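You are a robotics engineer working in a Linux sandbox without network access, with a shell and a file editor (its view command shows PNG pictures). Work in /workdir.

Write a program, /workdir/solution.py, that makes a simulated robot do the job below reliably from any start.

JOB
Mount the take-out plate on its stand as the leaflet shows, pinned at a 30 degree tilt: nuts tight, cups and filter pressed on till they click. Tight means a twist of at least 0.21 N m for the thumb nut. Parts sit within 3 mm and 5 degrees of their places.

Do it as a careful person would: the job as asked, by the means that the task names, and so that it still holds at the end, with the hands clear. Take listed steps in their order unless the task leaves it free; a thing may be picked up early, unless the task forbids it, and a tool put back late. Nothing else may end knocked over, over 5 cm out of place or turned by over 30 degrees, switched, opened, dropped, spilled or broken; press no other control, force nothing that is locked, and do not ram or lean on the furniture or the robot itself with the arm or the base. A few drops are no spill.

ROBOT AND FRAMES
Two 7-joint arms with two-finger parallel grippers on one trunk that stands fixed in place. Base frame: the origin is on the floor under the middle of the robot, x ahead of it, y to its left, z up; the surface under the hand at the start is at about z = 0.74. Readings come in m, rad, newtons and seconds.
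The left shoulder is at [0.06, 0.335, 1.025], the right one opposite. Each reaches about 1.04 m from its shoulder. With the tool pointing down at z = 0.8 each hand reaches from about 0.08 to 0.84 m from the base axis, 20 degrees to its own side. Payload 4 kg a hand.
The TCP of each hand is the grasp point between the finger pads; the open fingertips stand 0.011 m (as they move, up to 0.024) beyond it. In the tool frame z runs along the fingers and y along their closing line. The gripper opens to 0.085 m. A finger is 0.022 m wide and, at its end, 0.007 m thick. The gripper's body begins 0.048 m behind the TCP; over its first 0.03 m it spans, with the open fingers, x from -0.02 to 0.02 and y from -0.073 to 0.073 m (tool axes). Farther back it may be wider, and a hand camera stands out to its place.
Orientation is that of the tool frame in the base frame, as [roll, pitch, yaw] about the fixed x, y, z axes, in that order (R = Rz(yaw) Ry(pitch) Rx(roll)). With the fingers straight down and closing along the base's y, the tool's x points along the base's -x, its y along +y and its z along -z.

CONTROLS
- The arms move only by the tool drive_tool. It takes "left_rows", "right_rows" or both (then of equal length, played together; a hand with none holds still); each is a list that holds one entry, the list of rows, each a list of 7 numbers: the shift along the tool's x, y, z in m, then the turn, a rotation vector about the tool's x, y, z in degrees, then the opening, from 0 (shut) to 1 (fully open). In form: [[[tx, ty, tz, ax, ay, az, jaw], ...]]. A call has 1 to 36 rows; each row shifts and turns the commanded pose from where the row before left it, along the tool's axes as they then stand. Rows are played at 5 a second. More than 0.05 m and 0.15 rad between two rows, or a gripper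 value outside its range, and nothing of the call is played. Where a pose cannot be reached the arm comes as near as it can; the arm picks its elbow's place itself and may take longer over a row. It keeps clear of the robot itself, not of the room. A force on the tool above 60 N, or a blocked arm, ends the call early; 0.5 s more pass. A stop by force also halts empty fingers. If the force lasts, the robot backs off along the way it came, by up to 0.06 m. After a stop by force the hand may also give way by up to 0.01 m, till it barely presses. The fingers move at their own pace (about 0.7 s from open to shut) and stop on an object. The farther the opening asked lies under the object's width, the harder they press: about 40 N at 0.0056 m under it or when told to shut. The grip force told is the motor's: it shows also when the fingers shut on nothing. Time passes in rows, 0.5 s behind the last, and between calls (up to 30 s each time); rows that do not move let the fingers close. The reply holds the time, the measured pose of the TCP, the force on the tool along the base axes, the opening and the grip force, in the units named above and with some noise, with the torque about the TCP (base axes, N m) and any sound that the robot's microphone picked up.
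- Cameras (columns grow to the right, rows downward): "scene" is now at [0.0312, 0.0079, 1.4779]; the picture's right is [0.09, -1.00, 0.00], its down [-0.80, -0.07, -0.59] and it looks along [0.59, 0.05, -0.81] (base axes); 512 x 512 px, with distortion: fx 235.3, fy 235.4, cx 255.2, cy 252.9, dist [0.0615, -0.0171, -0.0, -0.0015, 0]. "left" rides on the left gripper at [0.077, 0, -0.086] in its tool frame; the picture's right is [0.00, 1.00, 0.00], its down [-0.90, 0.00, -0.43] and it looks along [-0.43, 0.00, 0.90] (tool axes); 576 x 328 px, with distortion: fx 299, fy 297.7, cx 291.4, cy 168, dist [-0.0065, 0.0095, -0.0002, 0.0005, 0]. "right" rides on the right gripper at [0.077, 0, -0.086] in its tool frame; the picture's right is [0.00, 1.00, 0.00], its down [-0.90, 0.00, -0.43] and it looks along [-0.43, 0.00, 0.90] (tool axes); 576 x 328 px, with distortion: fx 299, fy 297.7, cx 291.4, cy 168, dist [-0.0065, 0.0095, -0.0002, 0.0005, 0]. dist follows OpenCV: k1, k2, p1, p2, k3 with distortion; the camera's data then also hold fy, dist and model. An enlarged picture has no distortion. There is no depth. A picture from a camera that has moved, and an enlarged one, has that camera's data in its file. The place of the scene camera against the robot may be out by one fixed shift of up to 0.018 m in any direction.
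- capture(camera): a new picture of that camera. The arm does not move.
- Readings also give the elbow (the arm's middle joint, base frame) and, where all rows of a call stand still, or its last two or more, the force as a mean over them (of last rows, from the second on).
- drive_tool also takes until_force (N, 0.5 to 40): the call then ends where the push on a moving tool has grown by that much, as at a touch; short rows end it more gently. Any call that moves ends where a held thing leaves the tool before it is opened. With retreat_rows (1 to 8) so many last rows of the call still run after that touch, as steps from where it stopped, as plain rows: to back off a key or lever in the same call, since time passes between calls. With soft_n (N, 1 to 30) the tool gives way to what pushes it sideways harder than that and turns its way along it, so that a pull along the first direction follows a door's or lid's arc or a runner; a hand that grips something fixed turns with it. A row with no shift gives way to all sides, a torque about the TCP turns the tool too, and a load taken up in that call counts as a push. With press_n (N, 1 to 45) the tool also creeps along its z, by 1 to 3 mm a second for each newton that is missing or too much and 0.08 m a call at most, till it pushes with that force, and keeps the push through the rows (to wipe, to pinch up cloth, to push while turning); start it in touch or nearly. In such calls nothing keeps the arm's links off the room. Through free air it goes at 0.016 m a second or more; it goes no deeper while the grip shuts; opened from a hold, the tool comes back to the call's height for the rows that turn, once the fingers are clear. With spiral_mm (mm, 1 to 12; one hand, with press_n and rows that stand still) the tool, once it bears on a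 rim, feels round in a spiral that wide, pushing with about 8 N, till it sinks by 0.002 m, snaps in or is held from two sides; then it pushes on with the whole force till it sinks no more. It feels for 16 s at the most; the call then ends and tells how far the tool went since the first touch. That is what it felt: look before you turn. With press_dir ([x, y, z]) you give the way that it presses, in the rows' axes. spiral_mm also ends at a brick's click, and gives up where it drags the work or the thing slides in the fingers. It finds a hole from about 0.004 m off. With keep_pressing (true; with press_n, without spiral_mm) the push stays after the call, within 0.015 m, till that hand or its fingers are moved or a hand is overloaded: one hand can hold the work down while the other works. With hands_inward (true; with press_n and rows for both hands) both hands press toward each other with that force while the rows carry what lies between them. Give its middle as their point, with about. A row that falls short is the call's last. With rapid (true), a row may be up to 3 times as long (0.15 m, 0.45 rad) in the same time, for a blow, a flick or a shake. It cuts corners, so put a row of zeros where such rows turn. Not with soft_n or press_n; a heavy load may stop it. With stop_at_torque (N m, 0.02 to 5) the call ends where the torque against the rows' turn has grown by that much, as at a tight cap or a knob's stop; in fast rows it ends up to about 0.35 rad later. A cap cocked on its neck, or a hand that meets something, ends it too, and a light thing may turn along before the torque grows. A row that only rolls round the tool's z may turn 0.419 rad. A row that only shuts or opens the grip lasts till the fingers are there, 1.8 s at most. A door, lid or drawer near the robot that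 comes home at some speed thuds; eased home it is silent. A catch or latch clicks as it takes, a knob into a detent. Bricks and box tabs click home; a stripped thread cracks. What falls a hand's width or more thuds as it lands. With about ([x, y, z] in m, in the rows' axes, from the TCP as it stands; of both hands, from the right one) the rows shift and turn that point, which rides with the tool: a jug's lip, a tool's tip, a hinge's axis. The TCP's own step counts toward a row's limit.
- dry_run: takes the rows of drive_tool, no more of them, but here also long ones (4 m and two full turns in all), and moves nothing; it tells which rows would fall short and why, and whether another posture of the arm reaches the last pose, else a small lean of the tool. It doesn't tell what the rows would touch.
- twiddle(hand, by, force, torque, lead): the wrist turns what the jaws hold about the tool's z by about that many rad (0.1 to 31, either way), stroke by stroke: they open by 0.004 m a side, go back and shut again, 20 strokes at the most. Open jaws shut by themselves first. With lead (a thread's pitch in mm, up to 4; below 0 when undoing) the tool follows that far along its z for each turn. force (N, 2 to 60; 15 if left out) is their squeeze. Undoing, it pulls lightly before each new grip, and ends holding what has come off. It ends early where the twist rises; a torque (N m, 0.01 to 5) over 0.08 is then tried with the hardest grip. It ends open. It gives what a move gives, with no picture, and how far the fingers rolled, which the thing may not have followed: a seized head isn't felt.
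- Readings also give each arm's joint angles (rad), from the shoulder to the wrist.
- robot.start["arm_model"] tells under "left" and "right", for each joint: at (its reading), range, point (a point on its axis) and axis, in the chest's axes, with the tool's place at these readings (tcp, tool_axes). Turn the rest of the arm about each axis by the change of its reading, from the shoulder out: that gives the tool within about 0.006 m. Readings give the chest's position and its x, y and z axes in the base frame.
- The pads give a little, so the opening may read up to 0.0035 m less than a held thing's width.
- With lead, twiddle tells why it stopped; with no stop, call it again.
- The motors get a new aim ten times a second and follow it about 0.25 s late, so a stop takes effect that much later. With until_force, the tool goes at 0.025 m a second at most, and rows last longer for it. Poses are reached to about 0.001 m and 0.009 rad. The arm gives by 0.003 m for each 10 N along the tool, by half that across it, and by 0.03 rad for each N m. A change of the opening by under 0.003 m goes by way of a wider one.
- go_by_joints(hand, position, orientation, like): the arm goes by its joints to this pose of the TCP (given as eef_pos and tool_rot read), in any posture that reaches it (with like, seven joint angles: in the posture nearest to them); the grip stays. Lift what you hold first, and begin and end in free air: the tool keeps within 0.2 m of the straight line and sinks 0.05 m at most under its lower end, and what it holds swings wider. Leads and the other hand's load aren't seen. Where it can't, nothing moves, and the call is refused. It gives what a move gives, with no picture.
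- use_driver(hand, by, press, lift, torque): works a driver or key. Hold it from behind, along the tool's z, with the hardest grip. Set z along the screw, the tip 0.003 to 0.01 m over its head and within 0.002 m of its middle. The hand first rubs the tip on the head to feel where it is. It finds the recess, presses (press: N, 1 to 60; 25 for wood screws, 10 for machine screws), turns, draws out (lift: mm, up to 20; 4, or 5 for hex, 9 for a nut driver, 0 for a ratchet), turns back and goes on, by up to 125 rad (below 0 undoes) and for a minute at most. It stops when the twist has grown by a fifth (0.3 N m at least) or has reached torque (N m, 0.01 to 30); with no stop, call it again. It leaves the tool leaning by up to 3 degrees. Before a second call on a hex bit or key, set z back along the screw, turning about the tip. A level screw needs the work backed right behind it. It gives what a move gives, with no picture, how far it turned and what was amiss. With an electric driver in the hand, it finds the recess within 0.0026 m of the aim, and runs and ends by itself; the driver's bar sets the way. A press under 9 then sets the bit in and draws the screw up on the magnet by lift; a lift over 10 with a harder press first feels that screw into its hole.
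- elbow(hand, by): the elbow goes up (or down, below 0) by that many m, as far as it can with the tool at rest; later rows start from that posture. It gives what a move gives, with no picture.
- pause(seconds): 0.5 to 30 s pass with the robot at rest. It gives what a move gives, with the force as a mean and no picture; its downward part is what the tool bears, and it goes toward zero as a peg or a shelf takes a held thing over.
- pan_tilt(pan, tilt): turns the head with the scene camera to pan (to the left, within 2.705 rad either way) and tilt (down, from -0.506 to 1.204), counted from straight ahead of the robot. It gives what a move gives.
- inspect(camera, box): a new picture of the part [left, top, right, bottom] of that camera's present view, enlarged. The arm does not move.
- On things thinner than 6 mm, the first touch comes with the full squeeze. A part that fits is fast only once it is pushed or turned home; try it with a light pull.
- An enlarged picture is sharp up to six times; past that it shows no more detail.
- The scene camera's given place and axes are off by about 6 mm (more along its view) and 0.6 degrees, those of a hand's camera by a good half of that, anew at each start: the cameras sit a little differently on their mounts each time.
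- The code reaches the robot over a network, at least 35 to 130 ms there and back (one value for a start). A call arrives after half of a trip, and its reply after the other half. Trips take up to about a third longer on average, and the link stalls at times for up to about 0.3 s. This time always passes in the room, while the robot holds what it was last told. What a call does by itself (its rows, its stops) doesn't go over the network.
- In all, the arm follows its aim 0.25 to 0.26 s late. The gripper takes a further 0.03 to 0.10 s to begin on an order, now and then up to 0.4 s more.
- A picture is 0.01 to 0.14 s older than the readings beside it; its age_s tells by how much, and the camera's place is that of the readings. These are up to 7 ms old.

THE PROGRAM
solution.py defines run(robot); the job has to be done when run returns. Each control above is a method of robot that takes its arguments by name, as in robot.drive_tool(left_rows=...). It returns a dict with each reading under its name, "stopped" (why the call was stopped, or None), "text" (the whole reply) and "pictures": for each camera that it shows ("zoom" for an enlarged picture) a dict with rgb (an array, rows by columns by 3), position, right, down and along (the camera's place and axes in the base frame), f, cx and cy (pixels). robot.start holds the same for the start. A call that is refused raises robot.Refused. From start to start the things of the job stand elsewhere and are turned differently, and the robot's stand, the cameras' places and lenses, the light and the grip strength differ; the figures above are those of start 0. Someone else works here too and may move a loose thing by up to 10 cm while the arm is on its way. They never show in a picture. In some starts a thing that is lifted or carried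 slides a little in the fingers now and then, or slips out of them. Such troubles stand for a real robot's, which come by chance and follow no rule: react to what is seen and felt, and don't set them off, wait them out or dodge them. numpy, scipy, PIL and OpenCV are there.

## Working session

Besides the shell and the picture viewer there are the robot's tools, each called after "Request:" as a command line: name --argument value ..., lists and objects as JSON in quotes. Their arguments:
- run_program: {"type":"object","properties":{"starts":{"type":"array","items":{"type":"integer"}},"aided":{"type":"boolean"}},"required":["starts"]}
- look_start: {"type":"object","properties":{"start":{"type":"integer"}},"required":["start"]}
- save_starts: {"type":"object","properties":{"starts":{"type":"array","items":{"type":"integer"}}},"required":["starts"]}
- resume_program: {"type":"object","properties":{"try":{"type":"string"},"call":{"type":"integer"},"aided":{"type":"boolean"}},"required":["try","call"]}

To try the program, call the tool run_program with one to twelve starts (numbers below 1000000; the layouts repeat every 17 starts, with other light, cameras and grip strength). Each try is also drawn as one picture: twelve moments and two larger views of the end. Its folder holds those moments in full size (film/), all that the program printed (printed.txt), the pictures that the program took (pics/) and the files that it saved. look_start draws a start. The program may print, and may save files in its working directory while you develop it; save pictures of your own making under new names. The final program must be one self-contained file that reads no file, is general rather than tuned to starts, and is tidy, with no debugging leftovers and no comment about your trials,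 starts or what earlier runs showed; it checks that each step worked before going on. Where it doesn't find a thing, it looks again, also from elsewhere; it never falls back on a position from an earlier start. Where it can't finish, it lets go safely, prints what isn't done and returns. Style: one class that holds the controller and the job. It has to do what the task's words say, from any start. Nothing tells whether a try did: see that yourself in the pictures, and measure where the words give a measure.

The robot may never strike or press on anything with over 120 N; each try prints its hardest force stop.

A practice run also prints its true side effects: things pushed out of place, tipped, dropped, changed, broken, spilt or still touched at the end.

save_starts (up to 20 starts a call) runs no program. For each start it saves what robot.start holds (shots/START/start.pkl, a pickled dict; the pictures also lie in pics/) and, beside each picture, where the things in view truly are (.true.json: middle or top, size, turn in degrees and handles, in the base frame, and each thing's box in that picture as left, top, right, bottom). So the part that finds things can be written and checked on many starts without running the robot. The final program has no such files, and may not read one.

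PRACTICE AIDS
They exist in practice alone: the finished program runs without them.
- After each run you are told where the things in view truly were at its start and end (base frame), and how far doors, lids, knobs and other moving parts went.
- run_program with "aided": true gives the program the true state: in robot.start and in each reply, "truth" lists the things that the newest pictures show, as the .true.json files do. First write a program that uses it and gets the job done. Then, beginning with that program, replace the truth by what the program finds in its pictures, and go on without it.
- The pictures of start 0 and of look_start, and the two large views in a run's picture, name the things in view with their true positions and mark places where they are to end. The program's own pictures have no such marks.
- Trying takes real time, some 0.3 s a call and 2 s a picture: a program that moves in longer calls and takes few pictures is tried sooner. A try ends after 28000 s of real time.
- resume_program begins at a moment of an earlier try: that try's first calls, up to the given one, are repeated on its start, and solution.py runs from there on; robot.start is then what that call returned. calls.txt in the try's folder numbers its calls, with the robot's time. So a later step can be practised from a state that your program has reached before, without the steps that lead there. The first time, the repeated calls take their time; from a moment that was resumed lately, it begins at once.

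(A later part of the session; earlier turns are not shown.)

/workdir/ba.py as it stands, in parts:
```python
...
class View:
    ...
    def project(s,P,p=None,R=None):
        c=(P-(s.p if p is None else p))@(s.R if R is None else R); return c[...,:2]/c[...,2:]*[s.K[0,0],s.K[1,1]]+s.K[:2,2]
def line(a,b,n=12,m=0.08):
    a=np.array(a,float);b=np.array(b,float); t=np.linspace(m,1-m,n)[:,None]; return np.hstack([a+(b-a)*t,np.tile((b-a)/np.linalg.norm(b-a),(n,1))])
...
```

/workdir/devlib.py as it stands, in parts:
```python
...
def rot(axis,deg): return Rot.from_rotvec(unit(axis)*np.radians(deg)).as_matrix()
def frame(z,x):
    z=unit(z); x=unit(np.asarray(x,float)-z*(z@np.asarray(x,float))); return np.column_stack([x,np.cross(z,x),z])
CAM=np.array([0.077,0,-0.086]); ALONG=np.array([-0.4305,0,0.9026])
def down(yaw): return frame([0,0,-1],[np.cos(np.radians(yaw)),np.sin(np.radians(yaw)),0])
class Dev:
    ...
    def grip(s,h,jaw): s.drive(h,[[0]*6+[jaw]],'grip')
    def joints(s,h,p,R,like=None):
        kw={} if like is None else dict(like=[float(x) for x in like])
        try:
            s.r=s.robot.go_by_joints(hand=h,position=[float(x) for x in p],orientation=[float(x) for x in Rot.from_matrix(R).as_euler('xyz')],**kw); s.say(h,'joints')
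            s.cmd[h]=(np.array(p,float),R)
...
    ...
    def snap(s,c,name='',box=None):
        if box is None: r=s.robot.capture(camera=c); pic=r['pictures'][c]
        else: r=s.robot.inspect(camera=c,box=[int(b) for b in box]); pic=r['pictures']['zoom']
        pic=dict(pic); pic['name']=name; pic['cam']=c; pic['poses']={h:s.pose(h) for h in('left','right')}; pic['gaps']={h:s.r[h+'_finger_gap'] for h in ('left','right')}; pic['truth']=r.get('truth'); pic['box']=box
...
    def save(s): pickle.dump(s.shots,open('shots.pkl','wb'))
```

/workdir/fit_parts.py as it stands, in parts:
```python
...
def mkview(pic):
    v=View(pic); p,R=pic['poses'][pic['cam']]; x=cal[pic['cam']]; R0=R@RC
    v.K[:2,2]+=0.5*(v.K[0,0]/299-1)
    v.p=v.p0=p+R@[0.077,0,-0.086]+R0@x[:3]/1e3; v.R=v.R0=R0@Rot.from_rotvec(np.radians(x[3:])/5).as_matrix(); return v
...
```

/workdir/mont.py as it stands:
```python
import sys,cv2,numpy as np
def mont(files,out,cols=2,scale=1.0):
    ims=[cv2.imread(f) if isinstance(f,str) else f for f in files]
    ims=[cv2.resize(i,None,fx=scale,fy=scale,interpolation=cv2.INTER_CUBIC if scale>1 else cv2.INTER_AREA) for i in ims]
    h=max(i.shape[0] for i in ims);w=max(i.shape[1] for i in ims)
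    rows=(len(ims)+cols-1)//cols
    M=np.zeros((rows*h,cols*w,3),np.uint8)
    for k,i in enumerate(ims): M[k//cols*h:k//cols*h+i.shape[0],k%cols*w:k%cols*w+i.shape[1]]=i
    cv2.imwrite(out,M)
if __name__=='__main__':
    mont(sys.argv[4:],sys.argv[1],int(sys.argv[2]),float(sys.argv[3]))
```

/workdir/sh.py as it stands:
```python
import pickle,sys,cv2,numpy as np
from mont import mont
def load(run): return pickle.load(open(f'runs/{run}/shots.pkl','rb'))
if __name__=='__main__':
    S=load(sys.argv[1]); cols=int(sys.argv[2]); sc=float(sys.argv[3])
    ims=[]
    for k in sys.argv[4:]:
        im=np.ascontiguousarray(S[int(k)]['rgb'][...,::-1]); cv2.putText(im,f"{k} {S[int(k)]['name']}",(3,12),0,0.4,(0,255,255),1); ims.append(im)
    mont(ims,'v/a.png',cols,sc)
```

```bash
cd /workdir; grep -E "====|in tool|^grip|gap" runs/008_start0/printed.txt | grep -v "gap 0.0[3-9]" | sed -E 's/^(\w*) l t.*gap/\1 gap/; s/ q .*//' | tr '\n' ';' | sed 's/====/\n====/g; s/  */ /g'; python3 -c "
from sh import *
S=load('007_start0')
ims=[cv2.LUT(S[k]['rgb'][...,::-1].copy(),(255*(np.arange(256)/255)**0.45).astype(np.uint8))[:,130:430] for k in (16,17)]
S=load('004_start0'); ims+=[cv2.LUT(S[k]['rgb'][...,::-1].copy(),(255*(np.arange(256)/255)**0.45).astype(np.uint8))[:,200:500] for k in (23,25)]
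mont(ims,'v/a.png',4)"
```

```text
==== tip 10 0;grip gap 0.0211 40.3 ; in tool [-1. 0. 20.] 102.0 0;joints gap 0.0211 40.0; in tool [ 0. -0. 21.] 103.0 0;joints gap 0.0211 39.5; in tool [-1. -0. 20.] 61.0 30; gap 0.0211 39.6 ; in tool [-1. -0. 20.] 61.0 30;joints gap 0.0211 39.4; in tool [-0. 0. 20.] 102.0 0;move gap 0.0211 39.8 ;
==== tip 15 0;grip gap 0.0206 40.0 ; in tool [-1. -0. 25.] 105.0 0;joints gap 0.0206 40.0; in tool [-1. -0. 25.] 105.0 1;joints gap 0.0206 39.4; in tool [-2. -0. 25.] 64.0 30; gap 0.0206 39.8 ; in tool [-1. 0. 25.] 64.0 30;joints gap 0.0206 39.8; in tool [-2. 0. 25.] 105.0 0;move gap 0.0206 39.9 ;
==== tip 4 0;grip gap 0.0199 39.8 ; in tool [-1. 0. 14.] 112.0 1;joints gap 0.0199 39.1; in tool [-1. -0. 14.] 112.0 1;joints gap 0.0199 40.0; in tool [-1. 0. 14.] 69.0 30; gap 0.0199 39.2 ; in tool [-1. -0. 15.] 70.0 30;joints gap 0.0199 40.0; in tool [-1. -0. 15.] 112.0 0;move gap 0.0199 39.5 ;
==== tip 10 0.22352941176470587;grip gap 0.0201 3.9 ; in tool [ 1. -1. 20.] 112.0 0;joints gap 0.0201 4.2; in tool [ 1. -0. 21.] 112.0 0;joints gap 0.0201 4.0; in tool [ 0. -0. 21.] 70.0 30; gap 0.0201 4.2 ; in tool [ 1. 0. 20.] 70.0 30;joints gap 0.0201 4.3; in tool [ 1. 0. 20.] 112.0 0;move gap 0.0201 3.8 ;
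==== tip 10 0;grip gap 0.0201 40.1 ; in tool [-1. -0. 20.] 113.0 0;joints gap 0.0201 39.5; in tool [-0. 0. 21.] 113.0 0;joints gap 0.0201 39.9; in tool [-0. -0. 21.] 70.0 30; gap 0.0201 39.5 ; in tool [-0. -0. 20.] 70.0 30;joints gap 0.0201 39.5; in tool [-0. -0. 21.] 112.0 0;move gap 0.0201 40.2 ;
```

View /workdir/v/a.png

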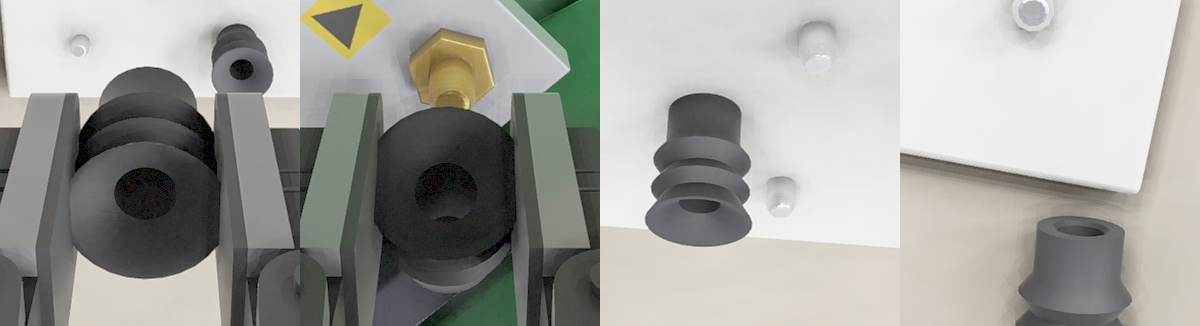

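```bash
cd /workdir
cat > e6.py <<'E'
def run(robot):
    d=Dev(robot); print(time.time())
    try:
        RL=frame([0,-1,0],[0,0,1]); pl=np.array([0.4,0.0,0.93])
        d.joints('right',[0.35,-0.4,1.15],down(90)); d.joints('left',pl,RL)
        R=rot([1,0,0],25)@down(270); R=rot([1,0,0],25)@down(90)
        d.joints('right',pl+[0,0.06,0]-R@(CAM+ALONG*0.3),R)
        for j in (1,0.45,0.24):
            d.grip('left',j); d.snap('right','g')
        d.joints('left',pl,frame([0,-1,0],[-1,0,0])); d.snap('right','g')
        d.joints('right',[0.2,-0.6,1.15],down(90)); d.joints('left',[0.2,0.6,1.15],down(270))
        for pan in (1.0,0,-1.0):
            d.r=robot.pan_tilt(pan=pan,tilt=0.6); d.snap('scene','g')
    finally: d.save(); print(time.time())
E
cat devlib.py e6.py > solution.py
```

```text
(no output)
```

Request:
run_program --starts '[0,17,34]' --aided true

```text
start 0: the program ran to its end; ended at 48 s after 19 calls; force stops 0; side effects: none; picture: runs/009_start0/film.png
truly, at the start (base frame, m): take-out plate middle [0.491, 0.375, 0.763], turned 102.0 degrees; locating dowel middle [0.438, -0.393, 0.757], turned 22.0 degrees; locating dowel middle [0.72, -0.21, 0.757], turned -126.0 degrees; index pin middle [0.507, -0.297, 0.75], turned 154.0 degrees; bellows cup middle [0.623, 0.387, 0.763], turned -90.0 degrees; bellows cup middle [0.734, 0.405, 0.75], turned 96.0 degrees; bellows cup middle [0.656, 0.307, 0.763], turned 101.0 degrees; bellows cup middle [0.808, 0.242, 0.753], turned 85.0 degrees; bellows cup middle [0.602, 0.225, 0.75], turned 9.0 degrees; bellows cup middle [0.693, 0.19, 0.753], turned 159.0 degrees; thumb nut middle [0.614, -0.265, 0.748], turned 172.0 degrees; thumb nut middle [0.726, -0.449, 0.748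], turned -11.0 degrees; vacuum filter middle [0.541, -0.427, 0.754], turned -139.0 degrees; tilt cradle middle [0.6, 0.002, 0.833], turned to -0.0 degrees (shut 0.0, open 60.0); plate rest middle [0.504, 0.343, 0.746], turned -90.0 degrees
truly, at the end (base frame, m): take-out plate middle [0.491, 0.375, 0.763], turned 102.0 degrees; locating dowel middle [0.438, -0.393, 0.757], turned 22.0 degrees; locating dowel middle [0.72, -0.21, 0.757], turned -126.0 degrees; index pin middle [0.507, -0.297, 0.75], turned 154.0 degrees; bellows cup middle [0.623, 0.387, 0.763], turned -90.0 degrees; bellows cup middle [0.656, 0.307, 0.763], turned 101.0 degrees; bellows cup middle [0.808, 0.242, 0.753], turned 85.0 degrees; bellows cup middle [0.602, 0.225, 0.75], turned 9.0 degrees; bellows cup middle [0.693, 0.19, 0.753], turned 159.0 degrees; thumb nut middle [0.614, -0.265, 0.748], turned 172.0 degrees; thumb nut middle [0.726, -0.449, 0.748], turned -11.0 degrees; vacuum filter middle [0.541, -0.427, 0.754], turned -139.0 degrees
truly, parts that move: tilt cradle turns from 0 (shut) to 60 (open) degrees: -0 at the start, -0 to -0 on the way, -0 at the end
1797946273.839871
joints r t 2.9 349.7 -400.3 1150.0 | F 0.8 -0.2 0.2 T -0.01 -0.02 -0.01 gap 0.0852 0.1 q -0.23 -0.04 0.02 1.56 0.00 1.62 1.81  
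joints l t 7.5 400.0 -0.2 929.9 | F -0.5 0.6 0.5 T -0.01 0.01 0.02 gap 0.0849 0.1 q -0.74 1.73 -1.30 2.15 -0.55 0.18 2.41  
joints r t 10.5 399.9 29.9 1119.6 | F -0.2 -0.4 0.8 T 0.00 0.02 -0.01 gap 0.0852 0.1 q 0.45 0.24 -0.18 1.44 -0.32 1.22 1.02  
grip l t 11.3 399.9 -0.3 929.7 | F -0.3 0.2 0.1 T -0.00 0.02 0.00 gap 0.0849 0.0   
snap 0 g []
grip l t 12.8 400.0 -0.3 929.7 | F -0.1 -0.4 -0.2 T 0.01 0.02 -0.01 gap 0.0385 0.0   
snap 1 g []
grip l t 13.8 400.0 -0.3 929.7 | F 0.3 0.5 -0.7 T -0.01 0.03 -0.02 gap 0.0209 0.1   
snap 2 g []
joints l t 26.1 400.0 0.1 929.8 | F 0.2 -0.9 0.2 T -0.00 -0.01 0.01 gap 0.0209 0.2 q -0.40 1.18 -0.63 2.16 -1.48 0.99 -1.52  
snap 3 g []
joints r t 30.7 199.5 -600.3 1149.5 | F 0.6 0.0 -0.0 T 0.01 -0.00 -0.05 gap 0.0852 0.1 q 0.49 -0.28 1.23 1.58 0.27 1.66 2.33  
joints l t 42.4 199.7 600.0 1150.0 | F -1.0 -0.4 0.8 T -0.01 -0.00 -0.03 gap 0.0209 0.0 q 0.50 -0.29 1.24 1.58 0.27 1.66 2.31  
snap 4 g []
snap 5 g []
snap 6 g []
1797946307.8462408

start 17: the program ran to its end; ended at 49 s after 19 calls; force stops 0; side effects: none; picture: runs/009_start17/film.png
truly, at the start (base frame, m): take-out plate middle [0.491, 0.375, 0.763], turned 102.0 degrees; locating dowel middle [0.439, -0.393, 0.757], turned 22.0 degrees; locating dowel middle [0.72, -0.21, 0.757], turned -126.0 degrees; index pin middle [0.507, -0.297, 0.75], turned 154.0 degrees; bellows cup middle [0.623, 0.387, 0.763], turned -90.0 degrees; bellows cup middle [0.734, 0.405, 0.75], turned 96.0 degrees; bellows cup middle [0.655, 0.307, 0.763], turned 101.0 degrees; bellows cup middle [0.808, 0.243, 0.753], turned 85.0 degrees; bellows cup middle [0.602, 0.225, 0.75], turned 9.0 degrees; bellows cup middle [0.693, 0.19, 0.753], turned 159.0 degrees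; thumb nut middle [0.614, -0.265, 0.748], turned 172.0 degrees; thumb nut middle [0.726, -0.449, 0.748], turned -11.0 degrees; vacuum filter middle [0.541, -0.426, 0.754], turned -138.0 degrees; tilt cradle middle [0.6, 0.002, 0.833], turned to -0.0 degrees (shut 0.0, open 60.0); plate rest middle [0.504, 0.343, 0.746], turned -90.0 degrees; cup board middle [0.653, 0.327, 0.749], turned -90.0 degrees
truly, at the end (base frame, m): take-out plate middle [0.491, 0.375, 0.763], turned 102.0 degrees; locating dowel middle [0.439, -0.393, 0.757], turned 22.0 degrees; locating dowel middle [0.72, -0.21, 0.757], turned -126.0 degrees; index pin middle [0.507, -0.297, 0.75], turned 154.0 degrees; bellows cup middle [0.623, 0.387, 0.763], turned -90.0 degrees; bellows cup middle [0.734, 0.405, 0.75], turned 96.0 degrees; bellows cup middle [0.655, 0.307, 0.763], turned 101.0 degrees; bellows cup middle [0.808, 0.243, 0.753], turned 85.0 degrees; bellows cup middle [0.602, 0.225, 0.75], turned 9.0 degrees; bellows cup middle [0.693, 0.19, 0.753], turned 159.0 degrees; thumb nut middle [0.614, -0.265, 0.748], turned 172.0 degrees; thumb nut middle [0.726, -0.449, 0.748], turned -11.0 degrees; vacuum filter middle [0.541, -0.426, 0.754], turned -138.0 degrees
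truly, parts that move: tilt cradle turns from 0 (shut) to 60 (open) degrees: -0 at the start, -0 to -0 on the way, -0 at the end
1797946276.6678252
joints r t 2.8 350.2 -400.2 1149.7 | F -0.5 0.3 0.0 T 0.01 0.04 0.00 gap 0.0851 0.0 q -0.57 -0.03 -0.31 1.55 -0.01 1.61 1.83  
joints l t 7.3 400.1 0.5 930.1 | F -0.9 0.2 -0.2 T 0.01 0.01 0.03 gap 0.0854 0.0 q -0.74 1.73 -1.30 2.15 -0.54 0.18 2.40  
joints r t 10.6 399.9 29.6 1119.1 | F 0.5 -0.2 0.3 T 0.01 -0.02 -0.00 gap 0.0851 0.0 q 0.31 0.26 -0.37 1.44 -0.27 1.20 0.98  
grip l t 11.4 400.1 0.1 930.1 | F 0.6 -0.2 0.2 T 0.02 0.02 0.01 gap 0.0854 0.0   
snap 0 g []
grip l t 12.7 400.1 0.1 930.1 | F 0.2 0.2 -0.1 T 0.01 -0.03 -0.04 gap 0.0387 0.1   
snap 1 g []
grip l t 14.0 400.1 0.1 930.1 | F -0.1 0.1 -0.2 T 0.03 0.01 -0.02 gap 0.0207 0.0   
snap 2 g []
joints l t 26.2 400.0 -0.0 929.5 | F 0.0 -0.2 -0.6 T 0.01 0.01 -0.02 gap 0.0207 0.1 q -0.41 1.18 -0.63 2.16 -1.49 0.98 -1.52  
snap 3 g []
joints r t 31.1 200.3 -600.0 1150.4 | F 0.1 0.7 -0.3 T -0.01 0.04 0.03 gap 0.0851 0.2 q 0.48 -0.27 1.24 1.57 0.25 1.66 2.34  
joints l t 42.9 199.8 600.1 1150.1 | F -0.9 0.1 -0.1 T 0.01 -0.01 0.06 gap 0.0207 0.0 q 0.50 -0.28 1.24 1.57 0.27 1.66 2.32  
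snap 4 g []
snap 5 g []
snap 6 g []
1797946311.177272

start 34: the program ran to its end; ended at 48 s after 19 calls; force stops 0; side effects: none; picture: runs/009_start34/film.png
truly, at the start (base frame, m): take-out plate middle [0.491, 0.375, 0.763], turned 102.0 degrees; locating dowel middle [0.439, -0.393, 0.757], turned 22.0 degrees; locating dowel middle [0.72, -0.21, 0.757], turned -126.0 degrees; index pin middle [0.507, -0.297, 0.75], turned 154.0 degrees; bellows cup middle [0.623, 0.387, 0.763], turned -90.0 degrees; bellows cup middle [0.734, 0.405, 0.75], turned 96.0 degrees; bellows cup middle [0.655, 0.307, 0.763], turned 101.0 degrees; bellows cup middle [0.808, 0.243, 0.753], turned 85.0 degrees; bellows cup middle [0.602, 0.225, 0.75], turned 9.0 degrees; bellows cup middle [0.693, 0.19, 0.753], turned 159.0 degrees; thumb nut middle [0.614, -0.265, 0.748], turned 172.0 degrees; thumb nut middle [0.726, -0.449, 0.748], turned -11.0 degrees; vacuum filter middle [0.541, -0.426, 0.754], turned -138.0 degrees; tilt cradle middle [0.6, 0.002, 0.833], turned to -0.0 degrees (shut 0.0, open 60.0); dowel holder middle [0.66, -0.35, 0.752], turned -90.0 degrees; plate rest middle [0.504, 0.343, 0.746], turned -90.0 degrees
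truly, at the end (base frame, m): take-out plate middle [0.491, 0.375, 0.763], turned 102.0 degrees; locating dowel middle [0.439, -0.393, 0.757], turned 22.0 degrees; locating dowel middle [0.72, -0.21, 0.757], turned -126.0 degrees; index pin middle [0.507, -0.297, 0.75], turned 154.0 degrees; bellows cup middle [0.623, 0.387, 0.763], turned -90.0 degrees; bellows cup middle [0.655, 0.307, 0.763], turned 101.0 degrees; bellows cup middle [0.808, 0.243, 0.753], turned 85.0 degrees; bellows cup middle [0.602, 0.225, 0.75], turned 9.0 degrees; bellows cup middle [0.693, 0.19, 0.753], turned 159.0 degrees; thumb nut middle [0.614, -0.265, 0.748], turned 172.0 degrees; thumb nut middle [0.726, -0.449, 0.748], turned -11.0 degrees; vacuum filter middle [0.541, -0.426, 0.754], turned -138.0 degrees
truly, parts that move: tilt cradle turns from 0 (shut) to 60 (open) degrees: -0 at the start, -0 to -0 on the way, -0 at the end
1797946273.697163
joints r t 2.9 350.0 -400.2 1149.8 | F 0.6 0.8 -0.6 T 0.04 0.03 0.02 gap 0.0852 0.0 q -0.71 -0.03 -0.45 1.55 -0.01 1.62 1.84  
joints l t 7.4 399.8 -0.4 930.2 | F 0.0 -0.6 -0.1 T -0.02 -0.03 -0.00 gap 0.0855 0.0 q -0.74 1.72 -1.30 2.15 -0.55 0.18 2.40  
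joints r t 10.7 399.9 29.2 1119.2 | F 0.5 0.2 -0.2 T 0.03 -0.05 -0.03 gap 0.0852 0.1 q 0.30 0.26 -0.39 1.44 -0.26 1.20 0.98  
grip l t 11.5 400.2 -0.3 929.9 | F -0.5 -0.2 0.4 T 0.01 -0.04 -0.00 gap 0.0855 0.0   
snap 0 g []
grip l t 12.7 400.2 -0.4 929.9 | F -0.2 0.5 0.9 T 0.01 -0.02 -0.03 gap 0.0386 0.1   
snap 1 g []
grip l t 13.7 400.1 -0.4 929.9 | F -0.1 0.4 -1.4 T -0.03 0.00 -0.02 gap 0.0207 0.1   
snap 2 g []
joints l t 25.7 400.0 -0.3 930.1 | F -0.4 0.1 -0.4 T 0.00 0.00 -0.02 gap 0.0207 0.1 q -0.41 1.18 -0.64 2.16 -1.49 0.98 -1.52  
snap 3 g []
joints r t 30.6 199.2 -599.8 1149.7 | F -0.3 -0.2 0.1 T 0.02 0.01 -0.05 gap 0.0852 0.0 q 0.47 -0.28 1.21 1.58 0.27 1.65 2.32  
joints l t 42.3 200.0 600.0 1150.2 | F -0.3 -0.1 -0.4 T -0.02 -0.00 -0.02 gap 0.0207 0.1 q 0.51 -0.29 1.24 1.57 0.27 1.66 2.32  
snap 4 g []
snap 5 g []
snap 6 g []
1797946307.9031687
```

```bash
cd /workdir; python3 - <<'E'
from fit_parts import *
S=pickle.load(open('runs/009_start0/shots.pkl','rb'))
ims=[]
for k,ax,off in ((0,1,13),(2,1,13),(3,0,15)):
    v=mkview(S[k]); p,R=S[k]['poses']['left']; sc=2.2
    zz,yy=np.meshgrid(np.arange(-190,40,1/sc),np.arange(-80,110,1/sc)); P=np.zeros(zz.shape+(3,)); P[...,2]=zz; P[...,ax]=yy; P[...,1-ax]=off*np.sign(((v.p-p)@R)[1-ax])
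    uv=v.project(P@R.T/1e3+p).astype(np.float32); im=cv2.remap(v.rgb[...,::-1],uv[...,0],uv[...,1],cv2.INTER_CUBIC); im=cv2.LUT(im,(255*(np.arange(256)/255)**0.6).astype(np.uint8))
    for z in range(-180,40,20): cv2.line(im,(int((z+190)*sc),0),(int((z+190)*sc),999),(0,200,255),1); cv2.putText(im,str(z),(int((z+190)*sc),10),0,0.35,(0,0,255))
    for y in range(-60,110,20): cv2.line(im,(0,int((y+80)*sc)),(999,int((y+80)*sc)),(0,200,255),1); cv2.putText(im,str(y),(0,int((y+80)*sc)),0,0.35,(0,0,255))
    ims.append(im)
mont(ims+[S[k]['rgb'][60:478,:,::-1] for k in (4,5,6)],'v/a.png',3)
E
```

```text
(no output)
```

View /workdir/v/a.png

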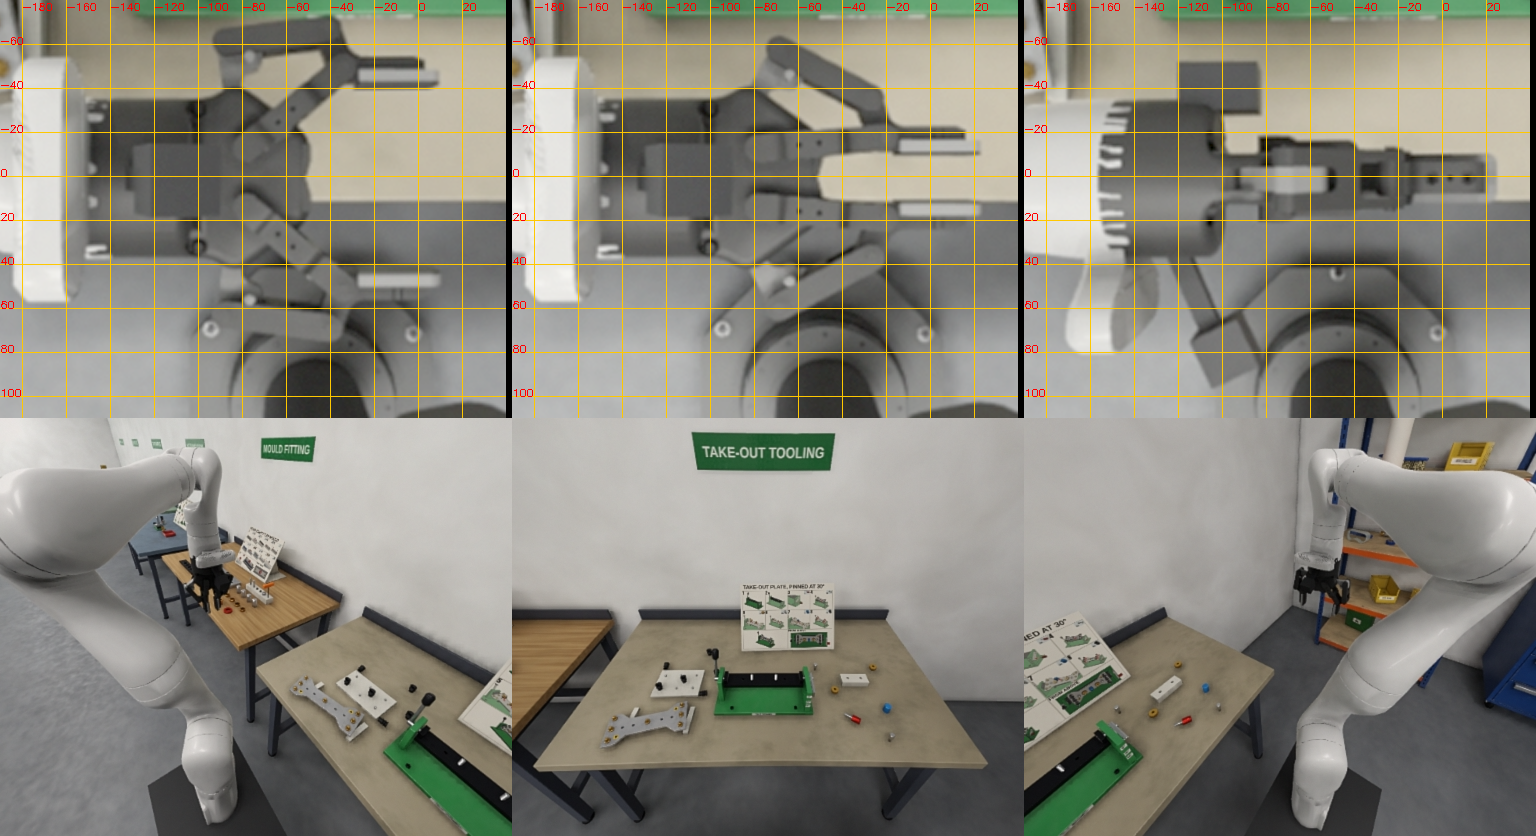

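```bash
cd /workdir && ls && cat devlib.py
```

```text
ba.py
devlib.py
e1.py
e2.py
e3.py
e4.py
e5.py
e6.py
fit_parts.py
fit_stand.py
fit_stand2.py
mont.py
pics
runs
sh.py
shots
solution.py
standpar.pkl
start0
tri.py
truths.py
v
import numpy as np, cv2, pickle, time, os, sys
from scipy.spatial.transform import Rotation as Rot
def unit(v):
    v=np.asarray(v,float); return v/np.linalg.norm(v)
def rot(axis,deg): return Rot.from_rotvec(unit(axis)*np.radians(deg)).as_matrix()
def frame(z,x):
    z=unit(z); x=unit(np.asarray(x,float)-z*(z@np.asarray(x,float))); return np.column_stack([x,np.cross(z,x),z])
CAM=np.array([0.077,0,-0.086]); ALONG=np.array([-0.4305,0,0.9026])
def down(yaw): return frame([0,0,-1],[np.cos(np.radians(yaw)),np.sin(np.radians(yaw)),0])
class Dev:
    def __init__(s,robot):
        s.robot=robot; s.r=robot.start; s.jaw={h:min(1,s.r[h+'_finger_gap']/0.085) if s.r[h+'_gripper_force']<3 else 0 for h in('left','right')}; s.shots=[]; s.t0=time.time(); s.cmd={h:s.pose(h) for h in('left','right')}; s.ref=None
    def pose(s,h): return np.array(s.r[h+'_eef_pos']), Rot.from_euler('xyz', s.r[h+'_tool_rot']).as_matrix()
    def say(s,h,tag=''):
        r=s.r
        extra=[l for l in r['text'].split('\n') if not l.startswith(('time','left_','right_','chest','head','left joints','right joints'))]
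        p,R=s.pose(h); f=lambda v,n=1:' '.join('%.*f'%(n,x) for x in v)
        rel=f(p*1e3) if s.ref is None else 'rel '+f(s.ref[1].T@(p-s.ref[0])*1e3)+' / '+f(np.degrees(Rot.from_matrix(s.ref[1].T@R).as_rotvec()))
        print(tag,h[0],'t',r['time'],rel,'| F',f(R.T@r[h+'_ft_force']),'T',f(R.T@r[h+'_wrist_torque'],2),'gap',r[h+'_finger_gap'],r[h+'_gripper_force'],('q '+f(r[h+'_joint angles'],2)) if tag=='joints' else '',(r['stopped'] or '')[:90],[e for e in extra if not e.startswith('stopped')] or '')
    def drive(s,h,rows,tag='drive',**kw):
        s.r=s.robot.drive_tool(**{h+'_rows':[[[float(x) for x in r] for r in rows]]},**kw); s.jaw[h]=rows[-1][6]; s.say(h,tag)
        p,R=s.cmd[h]
        for r in rows: p=p+R@np.array(r[:3]); R=R@Rot.from_rotvec(np.radians(r[3:6])).as_matrix()
        s.cmd[h]=s.pose(h) if s.r['stopped'] or 'press_n' in kw or 'about' in kw or 'reach' in s.r['text'] else (p,R)
        return s.r
    def rows(s,h,p2,R2,jaw=None,step=0.045,n=None):
        p,R=s.cmd[h]; jaw=s.jaw[h] if jaw is None else jaw
        p2=np.asarray(p2,float)
        rv=Rot.from_matrix(R.T@R2).as_rotvec()
        if n is None: n=int(max(np.ceil(np.linalg.norm(p2-p)/step),np.ceil(np.linalg.norm(rv)/0.14),1))
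        out=[];Rc=R
        for i in range(n):
            out.append(list(Rc.T@(p2-p)/n)+list(np.degrees(rv/n))+[jaw]); Rc=Rc@Rot.from_rotvec(rv/n).as_matrix()
        return out
    def move(s,h,p2,R2=None,jaw=None,step=0.045,**kw):
        if R2 is None: R2=s.pose(h)[1]
        s.drive(h,s.rows(h,p2,R2,jaw,step),'move',**kw)
    def grip(s,h,jaw): s.drive(h,[[0]*6+[jaw]],'grip')
    def joints(s,h,p,R,like=None):
        kw={} if like is None else dict(like=[float(x) for x in like])
        try:
            s.r=s.robot.go_by_joints(hand=h,position=[float(x) for x in p],orientation=[float(x) for x in Rot.from_matrix(R).as_euler('xyz')],**kw); s.say(h,'joints')
            s.cmd[h]=(np.array(p,float),R)
        except s.robot.Refused as e: print('refused',e); raise
    def aim(s,h,target,dist,R):
        s.move(h,np.asarray(target)-R@(CAM+ALONG*dist),R)
    def snap(s,c,name='',box=None):
        if box is None: r=s.robot.capture(camera=c); pic=r['pictures'][c]
        else: r=s.robot.inspect(camera=c,box=[int(b) for b in box]); pic=r['pictures']['zoom']
        pic=dict(pic); pic['name']=name; pic['cam']=c; pic['poses']={h:s.pose(h) for h in('left','right')}; pic['gaps']={h:s.r[h+'_finger_gap'] for h in ('left','right')}; pic['truth']=r.get('truth'); pic['box']=box
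        s.shots.append(pic); print('snap',len(s.shots)-1,name,[(t['centre'],t.get('yaw'),t.get('tilt'),t.get('now')) for t in (pic['truth'] or []) if name.split()[0] in t['name'] and t['centre'][2]>0.77]); return pic
    def save(s): pickle.dump(s.shots,open('shots.pkl','wb'))
```

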